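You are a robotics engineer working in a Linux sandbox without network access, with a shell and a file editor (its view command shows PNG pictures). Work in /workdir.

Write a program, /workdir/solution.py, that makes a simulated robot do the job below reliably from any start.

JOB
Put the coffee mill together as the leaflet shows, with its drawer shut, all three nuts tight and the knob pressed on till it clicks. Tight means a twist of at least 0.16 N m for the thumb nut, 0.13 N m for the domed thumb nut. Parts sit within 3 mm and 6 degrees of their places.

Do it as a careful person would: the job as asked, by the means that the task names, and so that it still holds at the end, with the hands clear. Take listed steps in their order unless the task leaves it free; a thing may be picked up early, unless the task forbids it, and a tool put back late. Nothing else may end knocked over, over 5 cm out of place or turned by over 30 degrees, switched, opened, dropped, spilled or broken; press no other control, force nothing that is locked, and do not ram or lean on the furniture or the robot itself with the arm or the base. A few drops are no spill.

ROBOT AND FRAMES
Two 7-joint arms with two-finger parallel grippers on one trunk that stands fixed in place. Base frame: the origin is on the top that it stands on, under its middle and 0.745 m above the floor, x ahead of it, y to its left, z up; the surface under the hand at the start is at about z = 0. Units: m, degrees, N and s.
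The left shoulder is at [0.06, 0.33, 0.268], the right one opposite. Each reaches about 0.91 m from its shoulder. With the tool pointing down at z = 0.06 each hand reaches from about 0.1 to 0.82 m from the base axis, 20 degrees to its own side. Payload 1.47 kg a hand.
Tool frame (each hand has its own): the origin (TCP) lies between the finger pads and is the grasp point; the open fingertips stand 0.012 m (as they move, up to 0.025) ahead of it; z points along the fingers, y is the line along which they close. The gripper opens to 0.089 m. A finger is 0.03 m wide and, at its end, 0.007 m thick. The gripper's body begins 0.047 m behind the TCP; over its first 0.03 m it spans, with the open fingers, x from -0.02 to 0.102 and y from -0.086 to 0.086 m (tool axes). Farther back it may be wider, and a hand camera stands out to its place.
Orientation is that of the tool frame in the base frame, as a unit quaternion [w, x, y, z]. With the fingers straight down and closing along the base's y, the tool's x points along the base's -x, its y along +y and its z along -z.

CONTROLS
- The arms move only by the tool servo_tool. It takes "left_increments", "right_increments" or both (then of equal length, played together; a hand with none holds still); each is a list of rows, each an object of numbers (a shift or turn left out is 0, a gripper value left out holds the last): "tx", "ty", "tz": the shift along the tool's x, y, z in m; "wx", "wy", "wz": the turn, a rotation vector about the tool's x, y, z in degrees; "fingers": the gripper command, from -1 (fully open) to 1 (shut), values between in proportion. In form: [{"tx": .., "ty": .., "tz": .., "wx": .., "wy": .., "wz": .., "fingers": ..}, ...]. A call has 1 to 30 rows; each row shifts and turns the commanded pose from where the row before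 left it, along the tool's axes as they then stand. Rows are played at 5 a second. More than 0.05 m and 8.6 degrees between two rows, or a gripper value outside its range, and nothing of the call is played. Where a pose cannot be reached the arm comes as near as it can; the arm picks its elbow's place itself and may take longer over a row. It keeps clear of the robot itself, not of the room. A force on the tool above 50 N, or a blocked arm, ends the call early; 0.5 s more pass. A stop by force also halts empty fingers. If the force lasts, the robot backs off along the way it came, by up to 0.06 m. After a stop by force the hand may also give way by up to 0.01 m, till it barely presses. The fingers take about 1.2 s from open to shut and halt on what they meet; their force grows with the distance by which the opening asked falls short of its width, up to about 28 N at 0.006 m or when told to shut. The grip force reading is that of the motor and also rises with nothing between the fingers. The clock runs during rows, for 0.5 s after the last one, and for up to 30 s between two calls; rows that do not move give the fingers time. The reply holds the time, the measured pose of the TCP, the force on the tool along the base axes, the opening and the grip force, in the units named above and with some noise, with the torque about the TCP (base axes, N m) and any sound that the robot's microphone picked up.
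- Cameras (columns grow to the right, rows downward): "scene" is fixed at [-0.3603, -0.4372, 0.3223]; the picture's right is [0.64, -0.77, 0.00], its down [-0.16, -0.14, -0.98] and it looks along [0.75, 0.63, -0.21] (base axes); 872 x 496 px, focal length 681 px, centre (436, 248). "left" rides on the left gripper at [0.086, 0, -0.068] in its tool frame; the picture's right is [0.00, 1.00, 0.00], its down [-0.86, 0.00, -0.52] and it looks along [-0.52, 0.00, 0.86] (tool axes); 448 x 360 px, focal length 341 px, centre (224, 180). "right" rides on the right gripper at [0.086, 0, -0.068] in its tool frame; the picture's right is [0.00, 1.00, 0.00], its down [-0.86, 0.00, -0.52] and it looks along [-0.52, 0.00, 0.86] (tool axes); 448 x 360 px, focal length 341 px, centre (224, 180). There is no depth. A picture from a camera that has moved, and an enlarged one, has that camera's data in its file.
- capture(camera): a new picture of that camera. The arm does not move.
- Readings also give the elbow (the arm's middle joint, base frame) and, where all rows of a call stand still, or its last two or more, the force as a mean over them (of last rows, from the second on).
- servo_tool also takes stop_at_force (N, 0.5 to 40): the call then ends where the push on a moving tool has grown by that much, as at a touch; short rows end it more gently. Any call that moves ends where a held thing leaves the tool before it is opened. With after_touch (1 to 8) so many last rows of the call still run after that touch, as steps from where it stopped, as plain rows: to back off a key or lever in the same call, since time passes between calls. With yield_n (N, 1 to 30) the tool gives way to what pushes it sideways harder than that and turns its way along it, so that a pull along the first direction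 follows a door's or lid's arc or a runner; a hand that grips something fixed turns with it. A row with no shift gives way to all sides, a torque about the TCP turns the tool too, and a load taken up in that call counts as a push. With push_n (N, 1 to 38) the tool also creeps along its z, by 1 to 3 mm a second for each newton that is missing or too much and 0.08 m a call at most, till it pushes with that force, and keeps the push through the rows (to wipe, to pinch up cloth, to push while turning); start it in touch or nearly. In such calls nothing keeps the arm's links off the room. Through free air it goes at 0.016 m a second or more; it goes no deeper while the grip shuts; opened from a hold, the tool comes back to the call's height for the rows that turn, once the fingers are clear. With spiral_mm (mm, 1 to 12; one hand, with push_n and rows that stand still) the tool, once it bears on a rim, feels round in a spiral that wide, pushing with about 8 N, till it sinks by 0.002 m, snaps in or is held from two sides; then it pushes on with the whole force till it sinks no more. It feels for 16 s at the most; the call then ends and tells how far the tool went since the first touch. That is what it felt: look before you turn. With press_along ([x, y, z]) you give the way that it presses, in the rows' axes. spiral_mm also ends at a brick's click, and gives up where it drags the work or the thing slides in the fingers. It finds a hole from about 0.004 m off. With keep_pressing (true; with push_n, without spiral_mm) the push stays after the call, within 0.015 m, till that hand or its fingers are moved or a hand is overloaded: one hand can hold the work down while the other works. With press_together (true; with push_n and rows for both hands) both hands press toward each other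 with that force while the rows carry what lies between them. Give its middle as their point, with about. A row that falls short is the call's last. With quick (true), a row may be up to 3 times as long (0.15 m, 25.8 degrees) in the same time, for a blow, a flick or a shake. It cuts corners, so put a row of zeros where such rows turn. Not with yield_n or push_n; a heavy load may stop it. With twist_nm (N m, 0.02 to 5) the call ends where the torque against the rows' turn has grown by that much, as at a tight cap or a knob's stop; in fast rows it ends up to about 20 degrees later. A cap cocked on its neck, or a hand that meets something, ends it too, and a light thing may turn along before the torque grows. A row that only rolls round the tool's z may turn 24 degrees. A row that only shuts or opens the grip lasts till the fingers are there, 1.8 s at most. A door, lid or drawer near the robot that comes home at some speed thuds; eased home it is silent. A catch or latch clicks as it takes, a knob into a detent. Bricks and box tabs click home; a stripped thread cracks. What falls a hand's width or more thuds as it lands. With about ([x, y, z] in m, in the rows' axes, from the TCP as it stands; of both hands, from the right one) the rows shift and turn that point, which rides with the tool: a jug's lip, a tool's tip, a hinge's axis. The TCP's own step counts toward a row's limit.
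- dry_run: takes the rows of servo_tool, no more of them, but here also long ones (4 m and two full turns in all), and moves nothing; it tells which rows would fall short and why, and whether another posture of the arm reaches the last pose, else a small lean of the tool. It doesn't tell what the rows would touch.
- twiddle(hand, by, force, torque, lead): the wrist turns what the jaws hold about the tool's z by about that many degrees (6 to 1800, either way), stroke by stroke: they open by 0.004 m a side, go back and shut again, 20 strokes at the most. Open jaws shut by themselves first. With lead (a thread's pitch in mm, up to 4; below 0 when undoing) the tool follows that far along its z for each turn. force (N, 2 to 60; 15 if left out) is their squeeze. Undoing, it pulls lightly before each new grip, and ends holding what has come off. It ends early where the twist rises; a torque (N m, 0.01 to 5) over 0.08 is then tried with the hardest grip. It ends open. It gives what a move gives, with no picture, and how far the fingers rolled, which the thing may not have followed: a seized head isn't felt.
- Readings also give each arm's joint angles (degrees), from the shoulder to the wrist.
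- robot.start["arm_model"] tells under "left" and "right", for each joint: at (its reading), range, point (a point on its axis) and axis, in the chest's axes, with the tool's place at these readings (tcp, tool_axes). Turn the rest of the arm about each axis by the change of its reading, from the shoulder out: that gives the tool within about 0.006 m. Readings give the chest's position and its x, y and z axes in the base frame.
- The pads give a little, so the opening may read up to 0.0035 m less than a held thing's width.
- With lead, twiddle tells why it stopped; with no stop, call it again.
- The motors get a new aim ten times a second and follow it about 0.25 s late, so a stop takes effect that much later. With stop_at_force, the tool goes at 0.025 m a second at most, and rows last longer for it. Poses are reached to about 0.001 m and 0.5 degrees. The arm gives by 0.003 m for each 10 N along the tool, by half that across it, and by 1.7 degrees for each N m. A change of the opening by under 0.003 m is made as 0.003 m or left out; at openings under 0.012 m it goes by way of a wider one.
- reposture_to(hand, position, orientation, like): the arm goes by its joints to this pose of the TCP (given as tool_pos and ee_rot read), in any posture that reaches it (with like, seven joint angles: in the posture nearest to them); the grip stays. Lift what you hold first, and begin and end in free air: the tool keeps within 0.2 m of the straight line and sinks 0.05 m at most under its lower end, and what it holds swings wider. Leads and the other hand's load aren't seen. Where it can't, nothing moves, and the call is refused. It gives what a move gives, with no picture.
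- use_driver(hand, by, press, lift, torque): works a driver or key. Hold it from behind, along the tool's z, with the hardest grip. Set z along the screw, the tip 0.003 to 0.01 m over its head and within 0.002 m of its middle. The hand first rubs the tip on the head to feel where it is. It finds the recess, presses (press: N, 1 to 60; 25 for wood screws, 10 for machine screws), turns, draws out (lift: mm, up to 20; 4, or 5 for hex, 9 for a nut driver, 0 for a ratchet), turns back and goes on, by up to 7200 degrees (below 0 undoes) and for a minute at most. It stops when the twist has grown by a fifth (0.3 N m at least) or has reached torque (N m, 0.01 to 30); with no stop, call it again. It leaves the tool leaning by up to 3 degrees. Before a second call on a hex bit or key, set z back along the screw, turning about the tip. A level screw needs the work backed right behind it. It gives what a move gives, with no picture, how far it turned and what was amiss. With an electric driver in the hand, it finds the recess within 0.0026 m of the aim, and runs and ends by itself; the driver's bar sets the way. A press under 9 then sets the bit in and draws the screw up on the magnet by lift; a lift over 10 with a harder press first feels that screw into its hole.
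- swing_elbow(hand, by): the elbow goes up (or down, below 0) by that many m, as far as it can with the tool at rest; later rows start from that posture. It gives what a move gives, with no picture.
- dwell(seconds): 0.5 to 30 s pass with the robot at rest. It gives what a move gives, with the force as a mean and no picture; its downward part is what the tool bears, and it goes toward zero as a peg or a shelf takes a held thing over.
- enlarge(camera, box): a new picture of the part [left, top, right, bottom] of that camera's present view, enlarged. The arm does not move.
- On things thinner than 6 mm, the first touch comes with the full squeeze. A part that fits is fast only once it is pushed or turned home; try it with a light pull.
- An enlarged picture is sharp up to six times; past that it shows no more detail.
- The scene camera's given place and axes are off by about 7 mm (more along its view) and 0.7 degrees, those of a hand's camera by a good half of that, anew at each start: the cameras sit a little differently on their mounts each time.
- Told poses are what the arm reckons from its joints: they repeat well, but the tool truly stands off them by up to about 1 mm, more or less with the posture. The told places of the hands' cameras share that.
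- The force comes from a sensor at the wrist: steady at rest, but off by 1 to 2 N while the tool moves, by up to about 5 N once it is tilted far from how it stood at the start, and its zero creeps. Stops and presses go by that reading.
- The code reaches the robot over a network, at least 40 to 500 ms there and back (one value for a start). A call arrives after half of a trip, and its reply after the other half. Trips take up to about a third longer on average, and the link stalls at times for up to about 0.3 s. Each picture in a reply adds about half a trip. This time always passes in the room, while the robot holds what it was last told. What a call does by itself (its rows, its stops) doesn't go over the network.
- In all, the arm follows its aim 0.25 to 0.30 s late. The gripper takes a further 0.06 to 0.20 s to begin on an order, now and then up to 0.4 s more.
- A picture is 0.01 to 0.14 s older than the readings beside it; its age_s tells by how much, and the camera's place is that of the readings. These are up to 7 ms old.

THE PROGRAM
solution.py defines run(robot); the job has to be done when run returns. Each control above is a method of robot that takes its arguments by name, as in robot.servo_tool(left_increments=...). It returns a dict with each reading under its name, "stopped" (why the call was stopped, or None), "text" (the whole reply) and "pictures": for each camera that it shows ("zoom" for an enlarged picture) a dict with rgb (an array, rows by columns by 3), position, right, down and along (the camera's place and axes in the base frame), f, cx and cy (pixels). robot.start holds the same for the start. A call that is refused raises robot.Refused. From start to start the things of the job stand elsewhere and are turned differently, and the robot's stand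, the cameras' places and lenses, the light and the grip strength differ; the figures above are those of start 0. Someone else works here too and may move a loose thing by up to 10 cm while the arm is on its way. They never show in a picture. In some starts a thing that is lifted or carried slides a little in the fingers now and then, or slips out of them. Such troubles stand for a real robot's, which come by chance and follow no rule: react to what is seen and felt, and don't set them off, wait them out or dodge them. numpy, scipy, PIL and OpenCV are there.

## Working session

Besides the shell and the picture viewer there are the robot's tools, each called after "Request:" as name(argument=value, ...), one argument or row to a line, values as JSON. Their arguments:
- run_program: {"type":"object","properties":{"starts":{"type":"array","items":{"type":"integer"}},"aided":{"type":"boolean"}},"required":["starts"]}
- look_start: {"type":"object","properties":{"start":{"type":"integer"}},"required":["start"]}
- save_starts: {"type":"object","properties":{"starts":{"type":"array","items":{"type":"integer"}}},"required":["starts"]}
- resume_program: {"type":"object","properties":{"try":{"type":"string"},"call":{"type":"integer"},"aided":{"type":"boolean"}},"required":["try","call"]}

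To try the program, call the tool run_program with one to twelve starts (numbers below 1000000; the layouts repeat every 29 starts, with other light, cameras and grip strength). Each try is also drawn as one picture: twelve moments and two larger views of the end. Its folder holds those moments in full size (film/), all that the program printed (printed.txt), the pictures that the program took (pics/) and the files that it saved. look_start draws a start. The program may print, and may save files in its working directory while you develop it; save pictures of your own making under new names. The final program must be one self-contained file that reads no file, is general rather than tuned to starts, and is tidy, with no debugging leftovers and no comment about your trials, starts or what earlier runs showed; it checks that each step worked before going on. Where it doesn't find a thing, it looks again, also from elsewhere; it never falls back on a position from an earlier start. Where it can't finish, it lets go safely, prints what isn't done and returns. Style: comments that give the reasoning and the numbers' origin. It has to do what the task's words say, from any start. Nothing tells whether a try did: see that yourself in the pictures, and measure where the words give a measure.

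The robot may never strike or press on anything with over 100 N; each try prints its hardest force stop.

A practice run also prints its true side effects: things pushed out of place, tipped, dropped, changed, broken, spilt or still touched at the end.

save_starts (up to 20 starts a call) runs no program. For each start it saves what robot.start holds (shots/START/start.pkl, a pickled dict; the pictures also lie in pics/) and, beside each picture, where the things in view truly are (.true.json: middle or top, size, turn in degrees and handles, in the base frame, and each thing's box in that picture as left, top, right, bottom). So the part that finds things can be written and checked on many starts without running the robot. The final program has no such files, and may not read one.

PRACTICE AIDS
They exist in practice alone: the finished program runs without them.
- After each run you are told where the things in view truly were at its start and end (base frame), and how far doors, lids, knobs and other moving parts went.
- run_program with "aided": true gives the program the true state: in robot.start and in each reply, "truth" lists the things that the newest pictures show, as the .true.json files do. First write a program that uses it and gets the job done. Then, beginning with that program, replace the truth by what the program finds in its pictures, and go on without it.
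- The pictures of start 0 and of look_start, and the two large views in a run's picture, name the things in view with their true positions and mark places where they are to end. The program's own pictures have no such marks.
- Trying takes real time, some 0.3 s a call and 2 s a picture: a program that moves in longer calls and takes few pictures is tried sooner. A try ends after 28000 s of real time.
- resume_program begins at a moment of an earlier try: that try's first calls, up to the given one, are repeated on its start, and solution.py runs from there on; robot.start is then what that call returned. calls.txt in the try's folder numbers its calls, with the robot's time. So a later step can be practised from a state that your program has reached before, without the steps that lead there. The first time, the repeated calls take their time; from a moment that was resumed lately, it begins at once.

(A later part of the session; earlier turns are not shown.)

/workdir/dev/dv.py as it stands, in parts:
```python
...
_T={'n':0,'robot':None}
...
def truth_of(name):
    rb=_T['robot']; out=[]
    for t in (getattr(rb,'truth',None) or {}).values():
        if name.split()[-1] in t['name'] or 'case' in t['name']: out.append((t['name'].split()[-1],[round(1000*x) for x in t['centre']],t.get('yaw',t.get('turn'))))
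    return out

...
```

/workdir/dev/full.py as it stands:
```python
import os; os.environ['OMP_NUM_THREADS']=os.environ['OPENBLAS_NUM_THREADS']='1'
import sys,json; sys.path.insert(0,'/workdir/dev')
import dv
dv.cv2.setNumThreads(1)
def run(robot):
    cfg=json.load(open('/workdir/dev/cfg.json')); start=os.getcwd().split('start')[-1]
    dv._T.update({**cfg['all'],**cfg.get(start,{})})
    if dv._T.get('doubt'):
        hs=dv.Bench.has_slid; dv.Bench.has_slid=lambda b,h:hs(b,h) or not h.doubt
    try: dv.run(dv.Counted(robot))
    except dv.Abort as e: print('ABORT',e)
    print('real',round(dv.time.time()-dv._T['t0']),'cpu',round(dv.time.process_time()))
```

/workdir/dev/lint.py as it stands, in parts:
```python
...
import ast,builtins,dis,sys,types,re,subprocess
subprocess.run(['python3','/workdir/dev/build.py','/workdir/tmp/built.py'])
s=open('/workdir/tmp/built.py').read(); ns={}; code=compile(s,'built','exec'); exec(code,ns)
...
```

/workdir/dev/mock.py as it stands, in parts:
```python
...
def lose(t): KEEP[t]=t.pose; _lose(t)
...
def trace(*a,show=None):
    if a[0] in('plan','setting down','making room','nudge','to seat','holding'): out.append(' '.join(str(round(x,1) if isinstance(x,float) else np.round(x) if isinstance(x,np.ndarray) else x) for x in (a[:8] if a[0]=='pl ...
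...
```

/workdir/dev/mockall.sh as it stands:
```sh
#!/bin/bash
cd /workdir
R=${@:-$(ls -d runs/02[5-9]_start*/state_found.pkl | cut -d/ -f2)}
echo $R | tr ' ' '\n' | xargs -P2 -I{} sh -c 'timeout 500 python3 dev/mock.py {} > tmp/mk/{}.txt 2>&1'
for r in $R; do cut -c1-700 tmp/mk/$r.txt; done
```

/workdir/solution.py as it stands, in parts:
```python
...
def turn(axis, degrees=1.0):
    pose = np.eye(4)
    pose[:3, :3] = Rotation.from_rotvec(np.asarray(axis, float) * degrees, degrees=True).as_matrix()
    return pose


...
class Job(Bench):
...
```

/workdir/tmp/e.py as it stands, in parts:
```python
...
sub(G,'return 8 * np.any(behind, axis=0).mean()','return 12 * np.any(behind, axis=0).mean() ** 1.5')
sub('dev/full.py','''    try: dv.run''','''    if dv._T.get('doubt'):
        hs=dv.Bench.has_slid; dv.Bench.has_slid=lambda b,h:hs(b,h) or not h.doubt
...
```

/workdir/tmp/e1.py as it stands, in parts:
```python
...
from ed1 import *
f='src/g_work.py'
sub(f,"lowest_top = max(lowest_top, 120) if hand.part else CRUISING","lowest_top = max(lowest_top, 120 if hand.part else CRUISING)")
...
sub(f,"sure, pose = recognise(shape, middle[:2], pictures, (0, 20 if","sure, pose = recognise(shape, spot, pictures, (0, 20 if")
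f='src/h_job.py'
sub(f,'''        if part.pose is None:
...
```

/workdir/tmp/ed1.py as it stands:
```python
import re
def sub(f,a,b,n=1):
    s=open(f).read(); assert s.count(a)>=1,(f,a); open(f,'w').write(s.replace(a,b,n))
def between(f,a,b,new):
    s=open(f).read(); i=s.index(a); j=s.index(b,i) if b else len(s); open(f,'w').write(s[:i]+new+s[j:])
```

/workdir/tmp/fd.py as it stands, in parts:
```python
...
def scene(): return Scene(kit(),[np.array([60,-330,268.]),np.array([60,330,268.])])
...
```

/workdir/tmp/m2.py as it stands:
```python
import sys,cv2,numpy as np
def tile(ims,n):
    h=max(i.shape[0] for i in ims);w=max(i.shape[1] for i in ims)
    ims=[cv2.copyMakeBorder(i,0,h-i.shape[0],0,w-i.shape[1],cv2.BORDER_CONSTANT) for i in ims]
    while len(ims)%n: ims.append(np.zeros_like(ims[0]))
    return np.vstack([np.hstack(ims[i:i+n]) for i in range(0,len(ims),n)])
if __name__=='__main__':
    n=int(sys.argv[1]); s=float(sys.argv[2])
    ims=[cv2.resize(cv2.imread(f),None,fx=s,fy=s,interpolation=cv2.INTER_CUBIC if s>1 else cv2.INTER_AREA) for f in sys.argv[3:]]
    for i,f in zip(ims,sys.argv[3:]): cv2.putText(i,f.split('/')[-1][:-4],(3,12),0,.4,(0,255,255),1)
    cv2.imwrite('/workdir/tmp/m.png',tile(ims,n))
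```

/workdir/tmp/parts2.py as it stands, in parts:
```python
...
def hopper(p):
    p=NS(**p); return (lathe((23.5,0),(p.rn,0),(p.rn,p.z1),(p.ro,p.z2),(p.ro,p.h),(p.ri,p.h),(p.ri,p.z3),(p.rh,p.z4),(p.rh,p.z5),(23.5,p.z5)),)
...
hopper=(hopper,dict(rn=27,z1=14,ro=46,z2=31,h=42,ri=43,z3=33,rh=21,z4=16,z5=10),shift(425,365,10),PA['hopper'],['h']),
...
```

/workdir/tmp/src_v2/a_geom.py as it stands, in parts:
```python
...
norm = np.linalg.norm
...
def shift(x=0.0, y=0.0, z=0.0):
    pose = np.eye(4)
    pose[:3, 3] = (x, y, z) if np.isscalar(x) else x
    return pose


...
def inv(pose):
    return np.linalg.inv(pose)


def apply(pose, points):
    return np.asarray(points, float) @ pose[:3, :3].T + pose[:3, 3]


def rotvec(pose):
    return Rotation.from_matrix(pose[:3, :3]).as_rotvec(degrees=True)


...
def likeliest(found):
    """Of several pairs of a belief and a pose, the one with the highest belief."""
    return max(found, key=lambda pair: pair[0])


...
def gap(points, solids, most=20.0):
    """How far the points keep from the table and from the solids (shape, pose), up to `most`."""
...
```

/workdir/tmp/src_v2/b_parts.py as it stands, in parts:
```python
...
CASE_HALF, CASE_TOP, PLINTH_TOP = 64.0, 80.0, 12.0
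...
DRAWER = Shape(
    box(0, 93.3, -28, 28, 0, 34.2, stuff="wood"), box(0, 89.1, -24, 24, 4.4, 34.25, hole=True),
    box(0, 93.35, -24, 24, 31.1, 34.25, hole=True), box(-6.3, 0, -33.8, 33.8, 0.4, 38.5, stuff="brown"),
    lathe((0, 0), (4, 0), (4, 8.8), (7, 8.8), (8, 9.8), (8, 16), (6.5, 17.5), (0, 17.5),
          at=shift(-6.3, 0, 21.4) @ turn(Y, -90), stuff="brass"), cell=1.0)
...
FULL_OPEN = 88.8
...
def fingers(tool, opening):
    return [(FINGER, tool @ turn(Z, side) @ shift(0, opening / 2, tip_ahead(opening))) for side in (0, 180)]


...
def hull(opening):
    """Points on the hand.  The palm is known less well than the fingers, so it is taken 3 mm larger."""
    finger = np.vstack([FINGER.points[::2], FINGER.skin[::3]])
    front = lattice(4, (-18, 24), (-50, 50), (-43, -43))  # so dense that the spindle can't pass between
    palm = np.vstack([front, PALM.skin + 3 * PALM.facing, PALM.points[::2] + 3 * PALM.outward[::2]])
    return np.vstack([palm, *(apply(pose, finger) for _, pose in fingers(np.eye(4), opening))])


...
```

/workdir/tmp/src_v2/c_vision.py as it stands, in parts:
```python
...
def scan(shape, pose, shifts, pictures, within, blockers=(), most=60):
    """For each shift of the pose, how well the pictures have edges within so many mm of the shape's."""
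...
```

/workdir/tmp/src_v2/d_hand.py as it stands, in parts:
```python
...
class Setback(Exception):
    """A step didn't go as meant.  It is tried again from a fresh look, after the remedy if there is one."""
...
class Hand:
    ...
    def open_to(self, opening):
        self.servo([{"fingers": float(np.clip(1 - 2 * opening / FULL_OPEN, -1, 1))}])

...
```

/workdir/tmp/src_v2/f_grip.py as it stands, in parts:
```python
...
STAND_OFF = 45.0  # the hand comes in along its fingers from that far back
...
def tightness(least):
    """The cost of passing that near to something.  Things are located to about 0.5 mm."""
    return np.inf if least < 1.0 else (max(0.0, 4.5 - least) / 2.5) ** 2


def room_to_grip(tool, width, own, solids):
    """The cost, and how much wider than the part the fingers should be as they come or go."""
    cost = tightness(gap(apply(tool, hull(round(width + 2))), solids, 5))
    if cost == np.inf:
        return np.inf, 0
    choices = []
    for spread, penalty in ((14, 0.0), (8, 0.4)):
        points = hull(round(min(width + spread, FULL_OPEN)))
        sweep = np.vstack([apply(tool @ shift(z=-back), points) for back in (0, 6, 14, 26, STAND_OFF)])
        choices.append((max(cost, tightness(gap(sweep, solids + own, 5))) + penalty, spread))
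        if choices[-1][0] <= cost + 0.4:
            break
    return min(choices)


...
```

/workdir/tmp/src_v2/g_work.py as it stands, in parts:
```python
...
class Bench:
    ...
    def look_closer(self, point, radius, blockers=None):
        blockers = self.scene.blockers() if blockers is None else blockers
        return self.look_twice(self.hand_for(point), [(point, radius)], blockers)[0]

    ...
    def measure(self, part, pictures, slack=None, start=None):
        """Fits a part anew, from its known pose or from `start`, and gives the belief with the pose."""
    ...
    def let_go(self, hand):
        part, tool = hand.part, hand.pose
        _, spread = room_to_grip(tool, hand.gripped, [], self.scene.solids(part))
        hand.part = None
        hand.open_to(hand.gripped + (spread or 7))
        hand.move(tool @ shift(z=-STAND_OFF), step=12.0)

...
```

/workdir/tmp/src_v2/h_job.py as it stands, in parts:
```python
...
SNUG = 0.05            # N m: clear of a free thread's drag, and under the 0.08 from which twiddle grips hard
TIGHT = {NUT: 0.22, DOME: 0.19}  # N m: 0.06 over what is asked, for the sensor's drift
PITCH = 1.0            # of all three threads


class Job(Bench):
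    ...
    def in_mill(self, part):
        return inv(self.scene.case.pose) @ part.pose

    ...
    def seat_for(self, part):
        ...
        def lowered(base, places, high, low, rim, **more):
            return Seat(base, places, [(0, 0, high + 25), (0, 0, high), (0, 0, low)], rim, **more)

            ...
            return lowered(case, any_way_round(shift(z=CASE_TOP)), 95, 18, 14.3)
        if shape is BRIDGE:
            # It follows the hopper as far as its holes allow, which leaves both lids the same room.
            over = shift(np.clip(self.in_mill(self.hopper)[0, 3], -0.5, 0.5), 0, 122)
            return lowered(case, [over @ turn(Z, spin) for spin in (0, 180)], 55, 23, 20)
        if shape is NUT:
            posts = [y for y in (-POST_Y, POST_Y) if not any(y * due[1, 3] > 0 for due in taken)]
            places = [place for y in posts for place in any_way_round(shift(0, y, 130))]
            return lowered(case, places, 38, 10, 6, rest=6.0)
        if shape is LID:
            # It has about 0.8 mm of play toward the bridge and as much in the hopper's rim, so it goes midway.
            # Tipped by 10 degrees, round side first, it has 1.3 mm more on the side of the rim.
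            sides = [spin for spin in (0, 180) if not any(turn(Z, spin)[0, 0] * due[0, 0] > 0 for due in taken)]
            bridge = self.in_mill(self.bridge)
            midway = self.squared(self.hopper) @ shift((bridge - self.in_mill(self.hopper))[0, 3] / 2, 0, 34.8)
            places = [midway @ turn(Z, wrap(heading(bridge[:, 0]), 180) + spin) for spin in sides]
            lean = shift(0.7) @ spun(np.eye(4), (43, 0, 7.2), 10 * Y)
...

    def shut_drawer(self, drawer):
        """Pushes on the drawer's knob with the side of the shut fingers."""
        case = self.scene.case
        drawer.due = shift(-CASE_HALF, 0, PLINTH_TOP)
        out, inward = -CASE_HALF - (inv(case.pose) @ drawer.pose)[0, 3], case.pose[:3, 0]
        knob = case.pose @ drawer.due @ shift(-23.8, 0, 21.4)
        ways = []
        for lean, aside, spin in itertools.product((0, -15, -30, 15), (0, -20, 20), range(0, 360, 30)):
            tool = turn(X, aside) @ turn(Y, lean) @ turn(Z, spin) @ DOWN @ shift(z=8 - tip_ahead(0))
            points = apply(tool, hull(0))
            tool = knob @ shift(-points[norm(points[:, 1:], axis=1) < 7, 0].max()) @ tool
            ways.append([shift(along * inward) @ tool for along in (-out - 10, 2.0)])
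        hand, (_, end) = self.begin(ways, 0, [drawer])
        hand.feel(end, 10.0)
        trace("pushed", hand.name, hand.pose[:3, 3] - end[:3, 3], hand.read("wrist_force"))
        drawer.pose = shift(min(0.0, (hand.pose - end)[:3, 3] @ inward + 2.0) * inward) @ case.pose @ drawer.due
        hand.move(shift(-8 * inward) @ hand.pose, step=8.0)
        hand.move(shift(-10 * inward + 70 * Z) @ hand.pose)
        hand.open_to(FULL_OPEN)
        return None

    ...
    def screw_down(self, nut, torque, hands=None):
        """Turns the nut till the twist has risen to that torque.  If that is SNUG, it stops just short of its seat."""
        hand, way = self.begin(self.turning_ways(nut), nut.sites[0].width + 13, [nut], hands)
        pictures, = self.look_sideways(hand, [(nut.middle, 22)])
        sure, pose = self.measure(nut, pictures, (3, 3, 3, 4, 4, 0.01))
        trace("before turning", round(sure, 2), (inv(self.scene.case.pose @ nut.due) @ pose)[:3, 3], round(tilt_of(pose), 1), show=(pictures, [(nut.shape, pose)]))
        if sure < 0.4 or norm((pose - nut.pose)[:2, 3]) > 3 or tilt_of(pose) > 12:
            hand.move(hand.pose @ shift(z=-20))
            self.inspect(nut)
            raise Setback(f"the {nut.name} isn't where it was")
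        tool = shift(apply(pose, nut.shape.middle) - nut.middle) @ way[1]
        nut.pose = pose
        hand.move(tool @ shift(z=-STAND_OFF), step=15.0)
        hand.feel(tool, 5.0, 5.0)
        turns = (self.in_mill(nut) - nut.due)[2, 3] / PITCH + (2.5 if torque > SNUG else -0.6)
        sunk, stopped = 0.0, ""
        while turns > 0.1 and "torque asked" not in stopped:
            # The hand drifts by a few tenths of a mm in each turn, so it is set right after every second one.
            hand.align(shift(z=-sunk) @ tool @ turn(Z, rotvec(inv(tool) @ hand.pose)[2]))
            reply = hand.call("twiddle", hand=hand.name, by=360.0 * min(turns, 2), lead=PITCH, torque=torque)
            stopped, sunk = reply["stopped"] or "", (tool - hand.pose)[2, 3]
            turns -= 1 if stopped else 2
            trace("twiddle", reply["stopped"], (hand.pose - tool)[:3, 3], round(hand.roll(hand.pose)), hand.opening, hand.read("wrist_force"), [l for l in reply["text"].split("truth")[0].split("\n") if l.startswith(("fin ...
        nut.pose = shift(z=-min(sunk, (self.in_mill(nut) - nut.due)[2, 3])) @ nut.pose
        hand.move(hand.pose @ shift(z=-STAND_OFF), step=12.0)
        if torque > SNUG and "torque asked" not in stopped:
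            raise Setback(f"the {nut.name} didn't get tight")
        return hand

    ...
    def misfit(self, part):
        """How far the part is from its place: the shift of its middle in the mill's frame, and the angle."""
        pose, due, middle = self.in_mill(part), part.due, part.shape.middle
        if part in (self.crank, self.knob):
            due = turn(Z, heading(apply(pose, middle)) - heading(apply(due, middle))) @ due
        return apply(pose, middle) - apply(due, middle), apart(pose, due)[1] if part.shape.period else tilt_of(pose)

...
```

```bash
cd /workdir; cat > tmp/e16.py <<'EOF'
import sys; sys.path.insert(0,'/workdir/tmp')
from ed1 import sub
f='src/f_grip.py'
sub(f,'''def room_to_grip(tool, width, own, solids):''','''def way_back(tool, opening):
    """Where the hand passes as it comes to that pose or leaves it."""
    points = hull(round(min(opening, FULL_OPEN)))
    return np.vstack([apply(tool @ shift(z=-back), points) for back in (0, 6, 14, 26, STAND_OFF)])


def room_to_grip(tool, width, own, solids):''')
sub(f,'''        points = hull(round(min(width + spread, FULL_OPEN)))
        sweep = np.vstack([apply(tool @ shift(z=-back), points) for back in (0, 6, 14, 26, STAND_OFF)])
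        choices.append((max(cost, tightness(gap(sweep, solids + own, 5))) + penalty, spread))
''','''        choices.append((max(cost, tightness(gap(way_back(tool, width + spread), solids + own, 5))) + penalty, spread))
''')
f='src/g_work.py'
sub(f,'''        part, tool = hand.part, hand.pose
        _, spread = room_to_grip(tool, hand.gripped, [], self.scene.solids(part))
        hand.part = None
        hand.open_to(hand.gripped + (spread or 7))
''','''        """Fingers that would brush the part on their way back, as by the drawer's wide front, open wider."""
        part, tool, solids = hand.part, hand.pose, self.scene.solids(hand.part)
        opening, own = hand.gripped + (room_to_grip(tool, hand.gripped, [], solids)[1] or 7), [(part.shape, part.pose)]
        if gap(way_back(tool, opening), own) < 2.5 and gap(way_back(tool, opening + 12), solids + own) > 3:
            trace("opening wider", part.name, opening, gap(way_back(tool, opening), own))
            opening += 12
        hand.part = None
        hand.open_to(opening)
''')
f='src/h_job.py'
sub(f,'''PITCH = 1.0            # of all three threads
''','''PITCH = 1.0            # of all three threads
THREAD = 6.0           # a thumb nut on the start of its thread stands that far above its seat
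''')
sub(f,"lowered(case, places, 38, 10, 6, rest=6.0)","lowered(case, places, 38, 10, 6, rest=THREAD)")
sub(f,'''        turns = (self.in_mill(nut) - nut.due)[2, 3] / PITCH + (2.5 if torque > SNUG else -0.6)
''','''        # The pictures tell the height to about 1 mm, so it is capped: a turn too many would tip the hopper.
        turns = min((self.in_mill(nut) - nut.due)[2, 3], THREAD) / PITCH + (2.5 if torque > SNUG else -0.6)
''')
sub(f,'''    def shut_drawer(self, drawer):
        """Pushes on the drawer's knob with the side of the shut fingers."""
        case = self.scene.case
        drawer.due = shift(-CASE_HALF, 0, PLINTH_TOP)
        out, inward = -CASE_HALF - (inv(case.pose) @ drawer.pose)[0, 3], case.pose[:3, 0]
''','''    def measure_drawer(self):
        """How far the drawer stands out of the case.  One that is askew or out of its slot is to be taken anew."""
        drawer, blockers = self.drawer, self.scene.blockers(self.drawer)
        pictures = self.look_closer(apply(drawer.pose, (10, 0, 20)), 80, blockers)
        shifts = np.outer(np.arange(-40, 66, 2), self.scene.case.pose[:3, 0])
        slid = shift(shifts[scan(DRAWER, drawer.pose, shifts, pictures, 2.0, blockers).argmax()]) @ drawer.pose
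        sure, pose = likeliest(self.measure(drawer, pictures, (3, 3, 3, 4, 4, 4), at) for at in (drawer.pose, slid))
        trace("drawer", round(sure, 2), (inv(drawer.pose) @ pose)[:3, 3], rotvec(inv(self.scene.case.pose) @ pose), truth_of("drawer"), show=(pictures, [(DRAWER, pose)]))
        if sure < 0.4:
            drawer.lose()
            raise Setback("the drawer isn't where it was")
        drawer.pose = pose
        off, turned = self.misfit(drawer)
        if off[0] < -85 or norm(off[1:]) > 9 or turned > 10:
            drawer.due = None
            raise Setback("the drawer isn't in its slot")
        return -off[0]

    def shut_drawer(self, drawer):
        """Pushes on the drawer's knob with the side of the shut fingers."""
        case = self.scene.case
        drawer.due = shift(-CASE_HALF, 0, PLINTH_TOP)
        out, inward = self.measure_drawer(), case.pose[:3, 0]
''')
sub(f,"for along in (-out - 10, 2.0)]","for along in (-out - 12, 2.0)]")
EOF
python3 tmp/e16.py; python3 dev/lint.py x; sed -n 1,200p dev/mock.py
```

```text
2775 lines
"""kinematic mock: runs the job on a found state without the simulator. usage: mock.py RUN [state]"""
import os; os.environ['OMP_NUM_THREADS']=os.environ['OPENBLAS_NUM_THREADS']='1'
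import sys; sys.path.insert(0,'/workdir/dev')
import dv
from dv import *
class Refused(Exception): pass
class Mock:
    Refused=Refused
    def __init__(s): s.start={}; s.n=0; s.worst={}
    def attach(s,b):
        s.b=b; s.q={h.name:h.read('joint angles') for h in b.hands}; s.T={h.name:h.reckoned for h in b.hands}; s.w={h.name:h.opening for h in b.hands}; s.H={h.name:h for h in b.hands}; s.stop=0
        for h in b.hands: h.error=np.zeros(3),np.zeros(3)
    def reply(s,stopped=None,text=''):
        r={'stopped':stopped,'text':text}; s.n+=1
        for k,T in s.T.items(): r.update({k+'_tool_pos':T[:3,3]/1000,k+'_ee_rot':np.roll(Rotation.from_matrix(T[:3,:3]).as_quat(),1),k+'_joint angles':s.q[k],k+'_gripper_width':s.w[k]/1000,k+'_wrist_force':np.zeros(3)})
        return r
    def watch(s,k,q):
        h=s.H[k]; bones=h.joints.bones(q)[:-4]; sc=s.b.scene
        g=gap(bones,[x for x in sc.solids(h.part) if x[0] not in(FOOT,ARM_BASE)],90)
        o=s.b.other(h); d=KDTree(o.joints.bones(s.q[o.name])).query(h.joints.bones(q))[0].min()
        for key,v in(('room',g),('arms',d)):
            if v<s.worst.get(key,(1e9,))[0]: s.worst[key]=(round(v),k,s.step)+((q.round().tolist(),[f.name for f in __import__('traceback').extract_stack()[-9:-3]]) if v<65 else ())
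    def play(s,k,rows,dry=False):
        T,q=s.T[k],s.q[k]
        for i,r in enumerate(rows):
            N=T@shift(*[1000*r.get(a,0) for a in('tx','ty','tz')])@turn([r.get(a,0) for a in('wx','wy','wz')])
            for P in (between(T,N,30)[1:] if apart(T,N)>(1e-6,1e-6) else []):
                q2=s.H[k].joints.solve(P,q,2)
                if q2 is None:
                    if not dry: print('   SHORT',k,P[:3,3],q,[f.name for f in __import__('traceback').extract_stack()[-8:-4]]); s.T[k],s.q[k]=T,q
                    return False
                q=q2
            T=N
            if not dry:
                if 'fingers' in r: s.w[k]=max(FULL_OPEN*(1-r['fingers'])/2,s.stop if r['fingers']>.9 else 0)
                if i%3==0: s.watch(k,q)
        if not dry: s.T[k],s.q[k]=T,q
        return True
    def servo_tool(s,push_n=None,**kw):
        k='left' if 'left_increments' in kw else 'right'
        return s.reply(None if s.play(k,kw[k+'_increments']) else 'short','heard: snap' if push_n else '')
    def dry_run(s,**kw):
        k='left' if 'left_increments' in kw else 'right'
        return {'text':'ok' if s.play(k,kw[k+'_increments'],True) else 'fall short'}
    def reposture_to(s,hand,position,orientation,like):
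        a,c=s.q[hand],np.array(like)
        for t in np.linspace(0,1,8): s.watch(hand,a+t*(c-a))
        s.q[hand]=c; s.T[hand]=s.H[hand].joints.forward(c); return s.reply()
    def twiddle(s,hand,by,lead,torque):
        s.play(hand,[{'tz':by/360000*lead}]); return s.reply('torque asked' if torque>SNUG and s.b.nut_low(s.T[hand]) else None)
class Pic:
    def __init__(s,T): s.eye=(T@CAMERA)[:3,3]; s.blockers=[]
Hand.look=lambda h,*a:Pic(h.pose)
dv.fit=lambda shape,pose,*a,**k:pose
dv.agreement=lambda *a,**k:.8
dv.levelled=lambda shape,pose,*a:pose
Bench.see_in_hand=lambda b,h,near,**k:(.8,near)
dv.scan=lambda shape,pose,shifts,*a,**k:-norm(shifts,axis=1)-1000*(apart(pose,R.b.scene.parts[[p.shape for p in R.b.scene.parts].index(shape)].pose)[1]>99)
if os.environ.get('DOUBT'):
    Bench.has_slid=lambda b,h:True
    _lt=Bench.look_twice
    def lt(b,hand,shots,blockers,watching=False):
        r=_lt(b,hand,shots,blockers,watching)
        if watching:
            p=b.other(hand).part; P=apply(p.pose,p.shape.skin[:60])
            vis=[round(1-np.any([s.hides(apply(inv(at),P),apply(inv(at),q.eye)) for s,at in blockers],axis=0).mean(),1) for q in r[0]]
            R.vis=getattr(R,'vis',[])+[f"{p.name.split()[-1]} {vis[0]}/{vis[1]} {angle(r[0][0].eye-p.middle,r[0][1].eye-p.middle):.0f}"]
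        return r
    Bench.look_twice=lt
_pick=Bench.pick
def pick(b,part,plan):
    R.stop=plan.width
    try: _pick(b,part,plan)
    finally: R.stop=0
Bench.pick=pick
def lower(b,h,seat,i):
    for st in(*seat.way[-3 if h.part.shape is DRAWER else -2:],None): h.move(seat.pose(i,st)@inv(h.hold))
Bench.lower=lower; Job.slide_in=lower
_C={}
def settled(shape,d):
    """the downward direction in the part's frame after it has tipped to rest"""
    if shape not in _C:
        P=lattice(1.0,*zip(shape.low,shape.high)); P=P[shape.exact(P)<0]
        solid=[p for p in shape.pieces if not p.hole]; near=np.argmin([p.distance(P) for p in solid],axis=0)
        w=np.array([3 if p.stuff=='brass' else 1 for p in solid])[near]; com=(P*w[:,None]).sum(0)/w.sum()*[bool(shape.period),0,1]
        _C[shape]=shape.points[ConvexHull(shape.points).vertices]-com
    V=_C[shape]; rng=np.random.default_rng(0)
    for step in np.geomspace(.05,.003,400):
        D=unit(d+step*rng.normal(size=(40,3)))
        if not shape.period:
            r=unit(d*[1,1,0]) if norm(d[:2])>1e-6 else X; D=unit(np.outer(D@r,r)+D*Z)
        D=np.vstack([d,D]); d=D[(D@V.T).max(1).argmin()]
    return d
def tipped(shape,T):
    d=settled(shape,-T[2,:3]); d=-Z if angle(d,-Z)<2 else d
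    return spun(T,apply(T,shape.middle),swing(T[:3,:3]@d,-Z))
def look_again(b,t):
    b.look_closer(t.middle,t.shape.radius+22); t.pose=tipped(t.shape,t.pose); out.append(f'rests {tilt_of(t.pose):.0f}')
    for _ in range(5): t.pose=shift(z=-2)@t.pose; T=b.scene.rested(t.shape,t.pose); t.pose,stop=T,T is not t.pose; 
    P=apply(t.pose,t.shape.points); on=any(bd.shape is BOARD and bd.shape.exact(apply(inv(bd.pose),[[*t.middle[:2],5]]))[0]<0 for bd in b.scene.boards)
    t.pose=shift(z=on*BOARD_TOP-P[:,2].min())@t.pose
Bench.look_again=look_again
def look_for(b,t,p): t.pose=KEEP[t]
Bench.look_for=look_for
_lose=Thing.lose; KEEP={}
def lose(t): KEEP[t]=t.pose; _lose(t)
Thing.lose=lose
def square(b):
    b.look_closer(apply(b.spindle.pose,SQUARE.middle),14); b.sq=getattr(b,'sq',0)+1; return 30 if b.sq==1 else 0
Job.measure_square=square
def crank(b):
    b.look_closer(b.crank_at(0)[:3,3],92,[])
    if getattr(b,'pointing',0): b.crank.pose=b.crank_at(CRANK_HEADING+(8 if b.pointing==1 else 0)); b.pointing+=1
    if b.knob.due is not None: b.knob.pose=b.crank.pose@shift(CRANK_ARM,0,11)
    return heading(b.in_mill(b.crank)[:,0])
Job.measure_crank=crank
_pc=Job.point_crank
def pc(b): b.pointing=1; _pc(b); b.pointing=0
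Job.point_crank=pc
Job.nut_low=lambda b,T:any(n.due is not None and norm((n.pose-T)[:2,3])<5 and T[2,3]<(b.scene.case.pose@n.due)[2,3]+n.sites[0].pose[2,3]-n.sites[0].band/2+tip_ahead(n.sites[0].width)+1.5 for n in(*b.nuts,b.dome))
out=[]
def trace(*a,show=None):
    if a[0] in('plan','setting down','making room','nudge','to seat','holding'): out.append(' '.join(str(round(x,1) if isinstance(x,float) else np.round(x) if isinstance(x,np.ndarray) else x) for x in (a[:8] if a[0]=='plan' and a[1]=='drawer' else a[:6] if a[0]=='plan' else a)))
def checkpoint(b,part):
    R.step=part.name
    if part.done:
        t=time.process_time(); line=' | '.join(out); out.clear()
        if len(sys.argv)>3 or 'down' in line or 'room' in line or 'nudge' in line or 'Trying' in line or t-R.t>18 or part.name=='drawer' or any(float(x)>6 for x in re.findall(r'(?:left|right|holding) (\d+\.\d)',line)): print('  ',f'[{t-R.t:.0f}s]',line)
        R.t=t
_tr=Bench.travel
def travel(b,hand,goal):
    try: return _tr(b,hand,goal)
    except Setback:
        if os.environ.get('WHY'):
            pts,sol=hand.points(),b.round_about(hand); nm=lambda s:[k for k,v in vars(dv).items() if v is s][:1] or 'heap'
            def worst(T): return min((round(float(gap(apply(T,pts)+500*Z,[(s,shift(z=500)@p)])),1),str(nm(s))) for s,p in sol),round(apply(T,pts)[:,2].min(),1)
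            print('NOWAY',hand.name,hand.part and hand.part.name,hand.pose[:3,3],round(angle(hand.pose[:3,2],-Z)),worst(hand.pose),'->',goal[:3,3],round(angle(goal[:3,2],-Z)),worst(goal),hand.read('joint angles'),[f.name for f in __import__('traceback').extract_stack()[-5:-1]])
            for up,post in b.routes(hand,goal,lambda p:True):
                over=hand.joints.forward(post[-1])
                ac=np.vstack([np.linspace(a,c,int(norm(c-a)/4)+2) for a,c in zip(post,post[1:])])
                print('   ',round(up[2,3]),len(post),'up',min(map(worst,between(hand.pose,up,18))),'across',min(worst(hand.joints.forward(q)) for q in ac),'down',min(map(worst,between(over,goal,18))),all(hand.keeps_off(q,sol) for q in ac[1:-1]))
            os._exit(0)
        raise
Bench.travel=travel
import re,builtins
def pr(*a,**k):
    out.append(' '.join(map(str,a))); R.bad=getattr(R,'bad',0)+1
    if R.bad>3: print('   STUCK',R.step,' | '.join(out)[:900]); os._exit(0)
dv.trace,dv.checkpoint,dv.print=trace,checkpoint,pr
import functools,faulthandler; faulthandler.dump_traceback_later(int(os.environ.get('FH',280)),exit=True)
run=sys.argv[1]; R=Mock(); print=functools.partial(builtins.print,flush=True)
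b=restore(R,f'/workdir/runs/{run}/state_{sys.argv[2] if len(sys.argv)>2 else "found"}.pkl',Job,int(run.split('start')[1])); R.attach(b); R.t=time.process_time(); R.step='start'
for p in b.scene.parts:
    if p.due is None:
        if p.shape is KNOB and abs(tilt_of(p.pose)-90)<25: p.pose=spun(p.pose,p.middle,swing(p.pose[:3,2],p.pose[:3,2]*[1,1,0]))
        p.pose=b.scene.rested(p.shape,p.pose)
if os.environ.get('FUZZ'):
    from q2 import upto
    rng=np.random.default_rng(int(os.environ['FUZZ'])); runs=[d.split('/')[3] for d in sorted(glob.glob('/workdir/runs/02[5-8]_start*/state_found.pkl'))]
    for trial in range(int(os.environ.get('N',12))):
        k=int(rng.choice(eval(os.environ.get('K','[1,2,5,5,9,11,11,12,12]')))); run=rng.choice(runs); b0=upto(run,k); R=Mock(); R.start=b0.hands[0].robot.start; b=b0
        for h in b.hands: h.robot=R
        R.attach(b); R.step='start'; p=b.scene.parts[k]; sc=b.scene
        while True:
            A=np.eye(4); A[:3,:3]=Rotation.random(random_state=int(rng.integers(1e9))).as_matrix(); A=tipped(p.shape,A); A=A@turn(X,180) if p.shape in(BRIDGE,WHEEL) and tilt_of(A)>91 else A; ti=round(tilt_of(A))
            if ti>20 or rng.random()<float(os.environ.get('UP',.1)): break
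        home=p.middle
        while True:
            T=turn(Z,rng.uniform(0,360))@A; xy=home[:2]+rng.uniform(-90,90,2); T=shift(*(xy-apply(T,p.shape.middle)[:2]),-lowest(p.shape,T)+T[2,3]*0)@T
            P=apply(T,p.shape.skin); ins=np.mean([max(bd.shape.exact(apply(inv(bd.pose),P*[1,1,0]+[0,0,5])).__lt__(0).mean() for bd in sc.boards if bd.shape is BOARD)])
            T=shift(z=10*(ins>.9))@T
            if on_map(sc.bare,np.r_[xy,0]) and gap(apply(T,p.shape.skin)+Z,sc.solids(p))>.5 and min(norm(xy-h.shoulder[:2]) for h in b.hands)>170 and xy[0]>150: break
        p.pose=T; t0=time.process_time(); out.clear(); ok=False; m=p.middle
        for n in range(7):
            try:
                if p.pose is None: p.pose=KEEP[p]
                b.bring(p)
            except Setback as e: out.append('!!'+str(e))
            if p.due is not None: ok=True; break
        print('ok ' if ok else 'BAD',run,p.name,ti,m.round(),f'n={n+1} {time.process_time()-t0:.0f}s',R.worst.get('room',[0])[0],' | '.join(re.sub(r'\[.*?\] ?|setting |to seat|tilt ','',o.replace(p.name+' ','')) for o in out if 'inf' not in o)[:230] if n or not ok else '')
    os._exit(0)
print(run); b.assemble(); b.stand_clear()
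if hasattr(R,'vis'): print('   vis',', '.join(R.vis))
if out: print('   LEFT',' | '.join(out)[:1500])
print('   ->',[p.name for p in b.scene.parts if not p.done] or 'done','calls',R.n,'cpu',round(time.process_time()),R.worst,flush=True)
```

```bash
cd /workdir; FH=400 dev/mockall.sh 037_start125 037_start140
```

```text
037_start125
   [6s] to seat drawer 0.4 tilt 15 | plan drawer left 0.4 tilt 15 grip [28.  0. 30.]
   [23s] to seat burr ring 3.2 tilt 30 | plan burr ring left 3.2 tilt 30
   [4s] to seat domed nut 2.1 tilt 0 | plan domed nut right 2.1 tilt 0 | holding 2.1 right 18.5
   [8s] setting down [ 273. -133.   24.] 90.0 None | plan knob right 1.7 tilt 30 | rests 84 | to seat knob 3.0 tilt 30 | plan knob left 3.0 tilt 54
   -> done calls 536 cpu 83 {'room': (69, 'left', 'knob'), 'arms': (203, 'left', 'crank')}
037_start140
   [6s] to seat drawer 0.4 tilt 0 | plan drawer left 0.4 tilt 0 grip [30. -0. 31.]
   [20s] to seat burr ring 3.4 tilt 30 | plan burr ring left 3.4 tilt 30
   [17s] setting down [ 436. -210.   20.] 90.0 6.8 | plan domed nut right 1.6 tilt 0 | rests 90 | to seat domed nut 4.3 tilt 30 | plan domed nut left 4.3 tilt 60 | holding 2.2 right 18.5
   [6s] setting down [ 270. -124.   24.] 90.0 7.3 | plan knob right 1.5 tilt 30 | rests 84 | to seat knob 2.9 tilt 45 | plan knob right 2.9 tilt 39
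   -> done calls 545 cpu 91 {'room': (66, 'left', 'domed nut'), 'arms': (203, 'left', 'domed nut')}
```

```bash
cd /workdir; python3 - <<'EOF'
import sys; sys.path.insert(0,'tmp')
from ed1 import sub
sub('dev/full.py','''    try: dv.run(''','''    if dv._T.get('offset'):
        md=dv.Job.measure_drawer
        def wrong(b):
            b.drawer.pose=b.drawer.pose@dv.shift(dv._T['offset'])@dv.turn(dv.Z,3); return md(b)
        dv.Job.measure_drawer=wrong
    try: dv.run(''')
EOF
cat > dev/cfg.json <<'EOF'
{"all":{"limit":2500,"inrow":7,"most":20,"file":1,"until":"drawer"},"27":{"offset":14},"6":{"offset":-20}}
EOF
cp dev/full.py solution.py; grep -n "until" dev/dv.py
```

```text
188:        if _T.get('until','')==(part.name if part else 'found'): raise Abort('as planned')
```

Request:
run_program(
  starts=[200,27,6,26],
  aided=true,
)

```text
start 200: the program ran to its end; ended at 401 s after 299 calls; force stops 0; side effects: none; picture: runs/041_start200/film.png
truly, at the start (base frame, m): mill case middle [0.318, 0.095, 0.071], turned -90.0 degrees; grounds drawer middle [0.257, 0.442, 0.027], turned 90.0 degrees; burr spindle middle [0.482, 0.173, 0.015], turned -146.0 degrees; burr ring middle [0.312, 0.219, 0.024], turned -169.0 degrees; copper hopper middle [0.474, 0.37, 0.031], turned -1.0 degrees; bridge bar middle [0.38, -0.13, 0.022], turned -90.0 degrees; half lid middle [0.458, -0.072, 0.024], turned -159.0 degrees; half lid middle [0.514, -0.216, 0.014], turned 86.0 degrees; notched wheel middle [0.329, -0.049, 0.016], turned -77.0 degrees; mill crank middle [0.308, -0.163, 0.022], turned -90.0 degrees; thumb nut middle [0.245, -0.04, 0.017], turned -90.0 degrees; thumb nut middle [0.307, -0.26, 0.009], turned -72.0 degrees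; crank knob middle [0.223, -0.173, 0.024], turned -31.0 degrees; domed thumb nut middle [0.382, -0.238, 0.02], turned 146.0 degrees; crank board middle [0.35, -0.13, 0.009], turned -90.0 degrees; yellow t-shirt middle [0.443, -0.378, 0.032], its own corners (two of the hem, then the upper outer ends) [[0.364, -0.383, 0.001], [0.436, -0.375, 0.001], [0.492, -0.477, 0.001], [0.388, -0.302, 0.001]], the middle of its top edge [0.527, -0.401, 0.005], 20% lying open
truly, at the end (base frame, m): mill case middle [0.318, 0.095, 0.071], turned -90.0 degrees; grounds drawer middle [0.297, 0.096, 0.032], turned -90.0 degrees; burr spindle middle [0.482, 0.173, 0.015], turned -146.0 degrees; burr ring middle [0.312, 0.218, 0.024], turned -170.0 degrees; copper hopper middle [0.474, 0.37, 0.031], turned -1.0 degrees; bridge bar middle [0.38, -0.13, 0.022], turned -90.0 degrees; half lid middle [0.458, -0.072, 0.024], turned -159.0 degrees; half lid middle [0.514, -0.216, 0.014], turned 86.0 degrees; notched wheel middle [0.329, -0.049, 0.016], turned -77.0 degrees; mill crank middle [0.308, -0.163, 0.022], turned -90.0 degrees; thumb nut middle [0.245, -0.04, 0.017], turned -90.0 degrees; thumb nut middle [0.307, -0.26, 0.009], turned -72.0 degrees; crank knob middle [0.223, -0.173, 0.024], turned -31.0 degrees; domed thumb nut middle [0.382, -0.238, 0.02], turned 146.0 degrees; crank board middle [0.35, -0.13, 0.009], turned -90.0 degrees; hopper board middle [0.35, 0.31, 0.013], turned -90.0 degrees
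drawer ([258.0, 442.0, 27.0], 13); spindle ([483.0, 174.0, 17.0], 104); burr ring ([313.0, 219.0, 25.0], 0); hopper ([474.0, 371.0, 32.0], 0); bridge bar ([380.0, -129.0, 22.0], 1); thumb nut ([246.0, -39.0, 17.0], 0); thumb nut ([307.0, -260.0, 9.0], 23); half lid ([458.0, -71.0, 24.0], 0); half lid ([513.0, -215.0, 14.0], 0); notched wheel ([329.0, -48.0, 16.0], 0); crank ([309.0, -163.0, 22.0], 0); domed nut ([383.0, -237.0, 20.0], 0); knob ([223.0, -172.0, 24.0], 90); [([351.0, -129.0], False), ([351.0, 310.0], True)] [533.92 210.38]
Trying again, as the drawer slipped out of the fingers.
ABORT as planned
real 516 cpu 80

start 27: the program ran to its end; ended at 420 s after 265 calls; force stops 0; side effects: none; picture: runs/041_start27/film.png
truly, at the start (base frame, m): mill case middle [0.295, 0.094, 0.071], turned 92.0 degrees; grounds drawer middle [0.221, 0.441, 0.028], turned 63.0 degrees; burr spindle middle [0.534, 0.233, 0.041], turned 124.0 degrees; burr ring middle [0.304, 0.276, 0.024], turned 67.0 degrees; copper hopper middle [0.452, 0.39, 0.031], turned -38.0 degrees; bridge bar middle [0.38, -0.13, 0.022], turned -90.0 degrees; half lid middle [0.475, -0.089, 0.024], turned -173.0 degrees; half lid middle [0.466, -0.171, 0.024], turned -143.0 degrees; notched wheel middle [0.322, -0.02, 0.016], turned -173.0 degrees; mill crank middle [0.31, -0.107, 0.022], turned -78.0 degrees; thumb nut middle [0.497, -0.251, 0.007], turned 15.0 degrees; crank knob middle [0.265, -0.191, 0.024], turned 102.0 degrees; domed thumb nut middle [0.377, -0.245, 0.02], turned 112.0 degrees; crank board middle [0.35, -0.13, 0.009], turned -90.0 degrees; hopper board middle [0.35, 0.31, 0.013], turned -90.0 degrees; yellow t-shirt middle [0.443, -0.379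, 0.032], its own corners (two of the hem, then the upper outer ends) [[0.364, -0.383, 0.001], [0.436, -0.375, 0.001], [0.492, -0.477, 0.001], [0.388, -0.302, 0.001]], the middle of its top edge [0.527, -0.401, 0.005], 20% lying open
truly, at the end (base frame, m): mill case middle [0.295, 0.094, 0.071], turned 92.0 degrees; grounds drawer middle [0.316, 0.095, 0.032], turned 92.0 degrees; burr spindle middle [0.534, 0.233, 0.041], turned 124.0 degrees; burr ring middle [0.304, 0.276, 0.024], turned 67.0 degrees; copper hopper middle [0.452, 0.39, 0.031], turned -38.0 degrees; bridge bar middle [0.38, -0.13, 0.022], turned -90.0 degrees; half lid middle [0.475, -0.089, 0.024], turned -173.0 degrees; half lid middle [0.466, -0.171, 0.024], turned -143.0 degrees; notched wheel middle [0.322, -0.02, 0.016], turned -173.0 degrees; mill crank middle [0.31, -0.107, 0.022], turned -78.0 degrees; thumb nut middle [0.497, -0.251, 0.007], turned 15.0 degrees; crank knob middle [0.265, -0.191, 0.024], turned 102.0 degrees; domed thumb nut middle [0.377, -0.245, 0.02], turned 112.0 degrees; mill leaflet middle [0.63, 0.21, 0.133], turned -90.0 degrees; hopper board middle [0.35, 0.31, 0.013], turned -90.0 degrees; crank board middle [0.35, -0.13, 0.009], turned -90.0 degrees
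drawer ([221.0, 441.0, 28.0], 10); spindle ([534.0, 233.0, 41.0], 47); burr ring ([304.0, 275.0, 24.0], 0); hopper ([452.0, 389.0, 31.0], 0); bridge bar ([379.0, -130.0, 22.0], 2); thumb nut ([496.0, -252.0, 7.0], 0); thumb nut ([374.0, -306.0, 33.0], 124); half lid ([475.0, -90.0, 23.0], 0); half lid ([465.0, -171.0, 23.0], 0); notched wheel ([321.0, -20.0, 16.0], 0); crank ([309.0, -107.0, 22.0], 0); domed nut ([376.0, -245.0, 20.0], 0); knob ([263.0, -192.0, 23.0], 90); [([350.0, -130.0], False), ([350.0, 310.0], True)] [533.6  209.46]
ABORT as planned
real 510 cpu 79

start 6: the program ran to its end; ended at 497 s after 368 calls; force stops 0; side effects: none; picture: runs/041_start6/film.png
truly, at the start (base frame, m): mill case middle [0.284, 0.09, 0.071], turned 180.0 degrees; grounds drawer middle [0.225, 0.37, 0.03], turned 88.0 degrees; burr spindle middle [0.465, 0.224, 0.066], turned 179.0 degrees; burr ring middle [0.316, 0.278, 0.024], turned -22.0 degrees; copper hopper middle [0.448, 0.385, 0.031], turned -73.0 degrees; bridge bar middle [0.38, -0.13, 0.022], turned -90.0 degrees; half lid middle [0.478, 0.006, 0.02], turned -51.0 degrees; half lid middle [0.507, -0.144, 0.017], turned -109.0 degrees; mill crank middle [0.303, -0.133, 0.022], turned 64.0 degrees; thumb nut middle [0.307, -0.219, 0.017], turned -52.0 degrees; crank knob middle [0.194, -0.22, 0.014], turned 135.0 degrees; domed thumb nut middle [0.229, -0.156, 0.02], turned -11.0 degrees; mill leaflet middle [0.63, 0.21, 0.133], turned -90.0 degrees; crank board middle [0.35, -0.13, 0.009], turned -90.0 degrees; hopper board middle [0.35, 0.31, 0.013], turned -90.0 degrees; yellow t-shirt middle [0.443, -0.378, 0.032], its own corners (two of the hem, then the upper outer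 ends) [[0.364, -0.383, 0.001], [0.436, -0.375, 0.001], [0.492, -0.477, 0.001], [0.388, -0.302, 0.001]], the middle of its top edge [0.527, -0.401, 0.005], 20% lying open
truly, at the end (base frame, m): mill case middle [0.284, 0.09, 0.071], turned 180.0 degrees; grounds drawer middle [0.285, 0.112, 0.032], turned 180.0 degrees; burr spindle middle [0.465, 0.224, 0.066], turned 179.0 degrees; burr ring middle [0.335, 0.36, 0.024], turned 173.0 degrees; copper hopper middle [0.448, 0.385, 0.031], turned -73.0 degrees; bridge bar middle [0.38, -0.13, 0.022], turned -90.0 degrees; half lid middle [0.478, 0.006, 0.02], turned -51.0 degrees; half lid middle [0.507, -0.144, 0.017], turned -109.0 degrees; mill crank middle [0.303, -0.133, 0.022], turned 64.0 degrees; thumb nut middle [0.307, -0.219, 0.017], turned -52.0 degrees; crank knob middle [0.194, -0.22, 0.014], turned 135.0 degrees; domed thumb nut middle [0.229, -0.156, 0.02], turned -11.0 degrees; hopper board middle [0.35, 0.31, 0.013], turned -90.0 degrees; yellow t-shirt middle [0.443, -0.378, 0.032], its own corners (two of the hem, then the upper outer ends) [[0.364, -0.383, 0.001], [0.436, -0.375, 0.001], [0.492, -0.477, 0.001], [0.388, -0.302, 0.001]], the middle of its top edge [0.527, -0.401, 0.005], 20% lying open; mill leaflet middle [0.63, 0.21, 0.133], turned -90.0 degrees; crank board middle [0.35, -0.13, 0.009], turned -90.0 degrees
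drawer ([228.0, 370.0, 29.0], 1); spindle ([467.0, 224.0, 66.0], 0); burr ring ([318.0, 278.0, 24.0], 0); hopper ([449.0, 385.0, 31.0], 0); bridge bar ([382.0, -129.0, 22.0], 2); thumb nut ([246.0, -39.0, 17.0], 0); thumb nut ([309.0, -218.0, 17.0], 0); half lid ([480.0, 7.0, 20.0], 14); half lid ([509.0, -142.0, 17.0], 18); notched wheel ([309.0, -44.0, 16.0], 0); crank ([305.0, -132.0, 21.0], 0); domed nut ([231.0, -155.0, 20.0], 0); knob ([196.0, -219.0, 14.0], 90); [([353.0, -129.0], False), ([352.0, 310.0], True)] [534.98 211.2 ]
Trying again, as the drawer has slid too far in the fingers.
ABORT as planned
real 640 cpu 73

start 26: the program ran to its end; ended at 409 s after 299 calls; force stops 0; side effects: none; picture: runs/041_start26/film.png
truly, at the start (base frame, m): mill case middle [0.318, 0.095, 0.071], turned -90.0 degrees; grounds drawer middle [0.257, 0.442, 0.027], turned 90.0 degrees; burr spindle middle [0.482, 0.173, 0.015], turned -146.0 degrees; burr ring middle [0.312, 0.219, 0.024], turned -169.0 degrees; copper hopper middle [0.474, 0.37, 0.031], turned -1.0 degrees; bridge bar middle [0.38, -0.13, 0.022], turned -90.0 degrees; half lid middle [0.458, -0.072, 0.024], turned -159.0 degrees; half lid middle [0.514, -0.216, 0.014], turned 86.0 degrees; notched wheel middle [0.329, -0.049, 0.016], turned -77.0 degrees; mill crank middle [0.308, -0.163, 0.022], turned -90.0 degrees; thumb nut middle [0.245, -0.04, 0.017], turned -90.0 degrees; thumb nut middle [0.307, -0.26, 0.009], turned -72.0 degrees; crank knob middle [0.223, -0.173, 0.024], turned -31.0 degrees; domed thumb nut middle [0.382, -0.238, 0.02], turned 146.0 degrees; crank board middle [0.35, -0.13, 0.009], turned -90.0 degrees; mill leaflet middle [0.63, 0.21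, 0.133], turned -90.0 degrees
truly, at the end (base frame, m): mill case middle [0.318, 0.095, 0.071], turned -90.0 degrees; grounds drawer middle [0.297, 0.095, 0.032], turned -90.0 degrees; burr spindle middle [0.482, 0.173, 0.015], turned -146.0 degrees; burr ring middle [0.312, 0.219, 0.024], turned -169.0 degrees; copper hopper middle [0.474, 0.37, 0.031], turned -1.0 degrees; bridge bar middle [0.38, -0.13, 0.022], turned -90.0 degrees; half lid middle [0.458, -0.072, 0.024], turned -159.0 degrees; half lid middle [0.514, -0.216, 0.014], turned 86.0 degrees; notched wheel middle [0.329, -0.049, 0.016], turned -77.0 degrees; mill crank middle [0.308, -0.163, 0.022], turned -90.0 degrees; thumb nut middle [0.245, -0.04, 0.017], turned -90.0 degrees; thumb nut middle [0.307, -0.26, 0.009], turned -72.0 degrees; crank knob middle [0.223, -0.173, 0.024], turned -31.0 degrees; domed thumb nut middle [0.382, -0.238, 0.02], turned 146.0 degrees; crank board middle [0.35, -0.13, 0.009], turned -90.0 degrees; hopper board middle [0.35, 0.31, 0.013], turned -90.0 degrees
drawer ([256.0, 443.0, 26.0], 14); spindle ([482.0, 173.0, 16.0], 104); burr ring ([312.0, 220.0, 23.0], 0); hopper ([474.0, 370.0, 30.0], 0); bridge bar ([380.0, -129.0, 22.0], 2); thumb nut ([245.0, -39.0, 18.0], 0); thumb nut ([306.0, -260.0, 9.0], 24); half lid ([458.0, -71.0, 24.0], 0); half lid ([513.0, -215.0, 14.0], 0); notched wheel ([329.0, -48.0, 16.0], 0); crank ([308.0, -163.0, 22.0], 0); domed nut ([382.0, -237.0, 20.0], 0); knob ([223.0, -172.0, 24.0], 90); [([350.0, -130.0], False), ([349.0, 312.0], True)] [532.85 210.04]
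Trying again, as the drawer isn't where it was.
ABORT as planned
real 534 cpu 82
```

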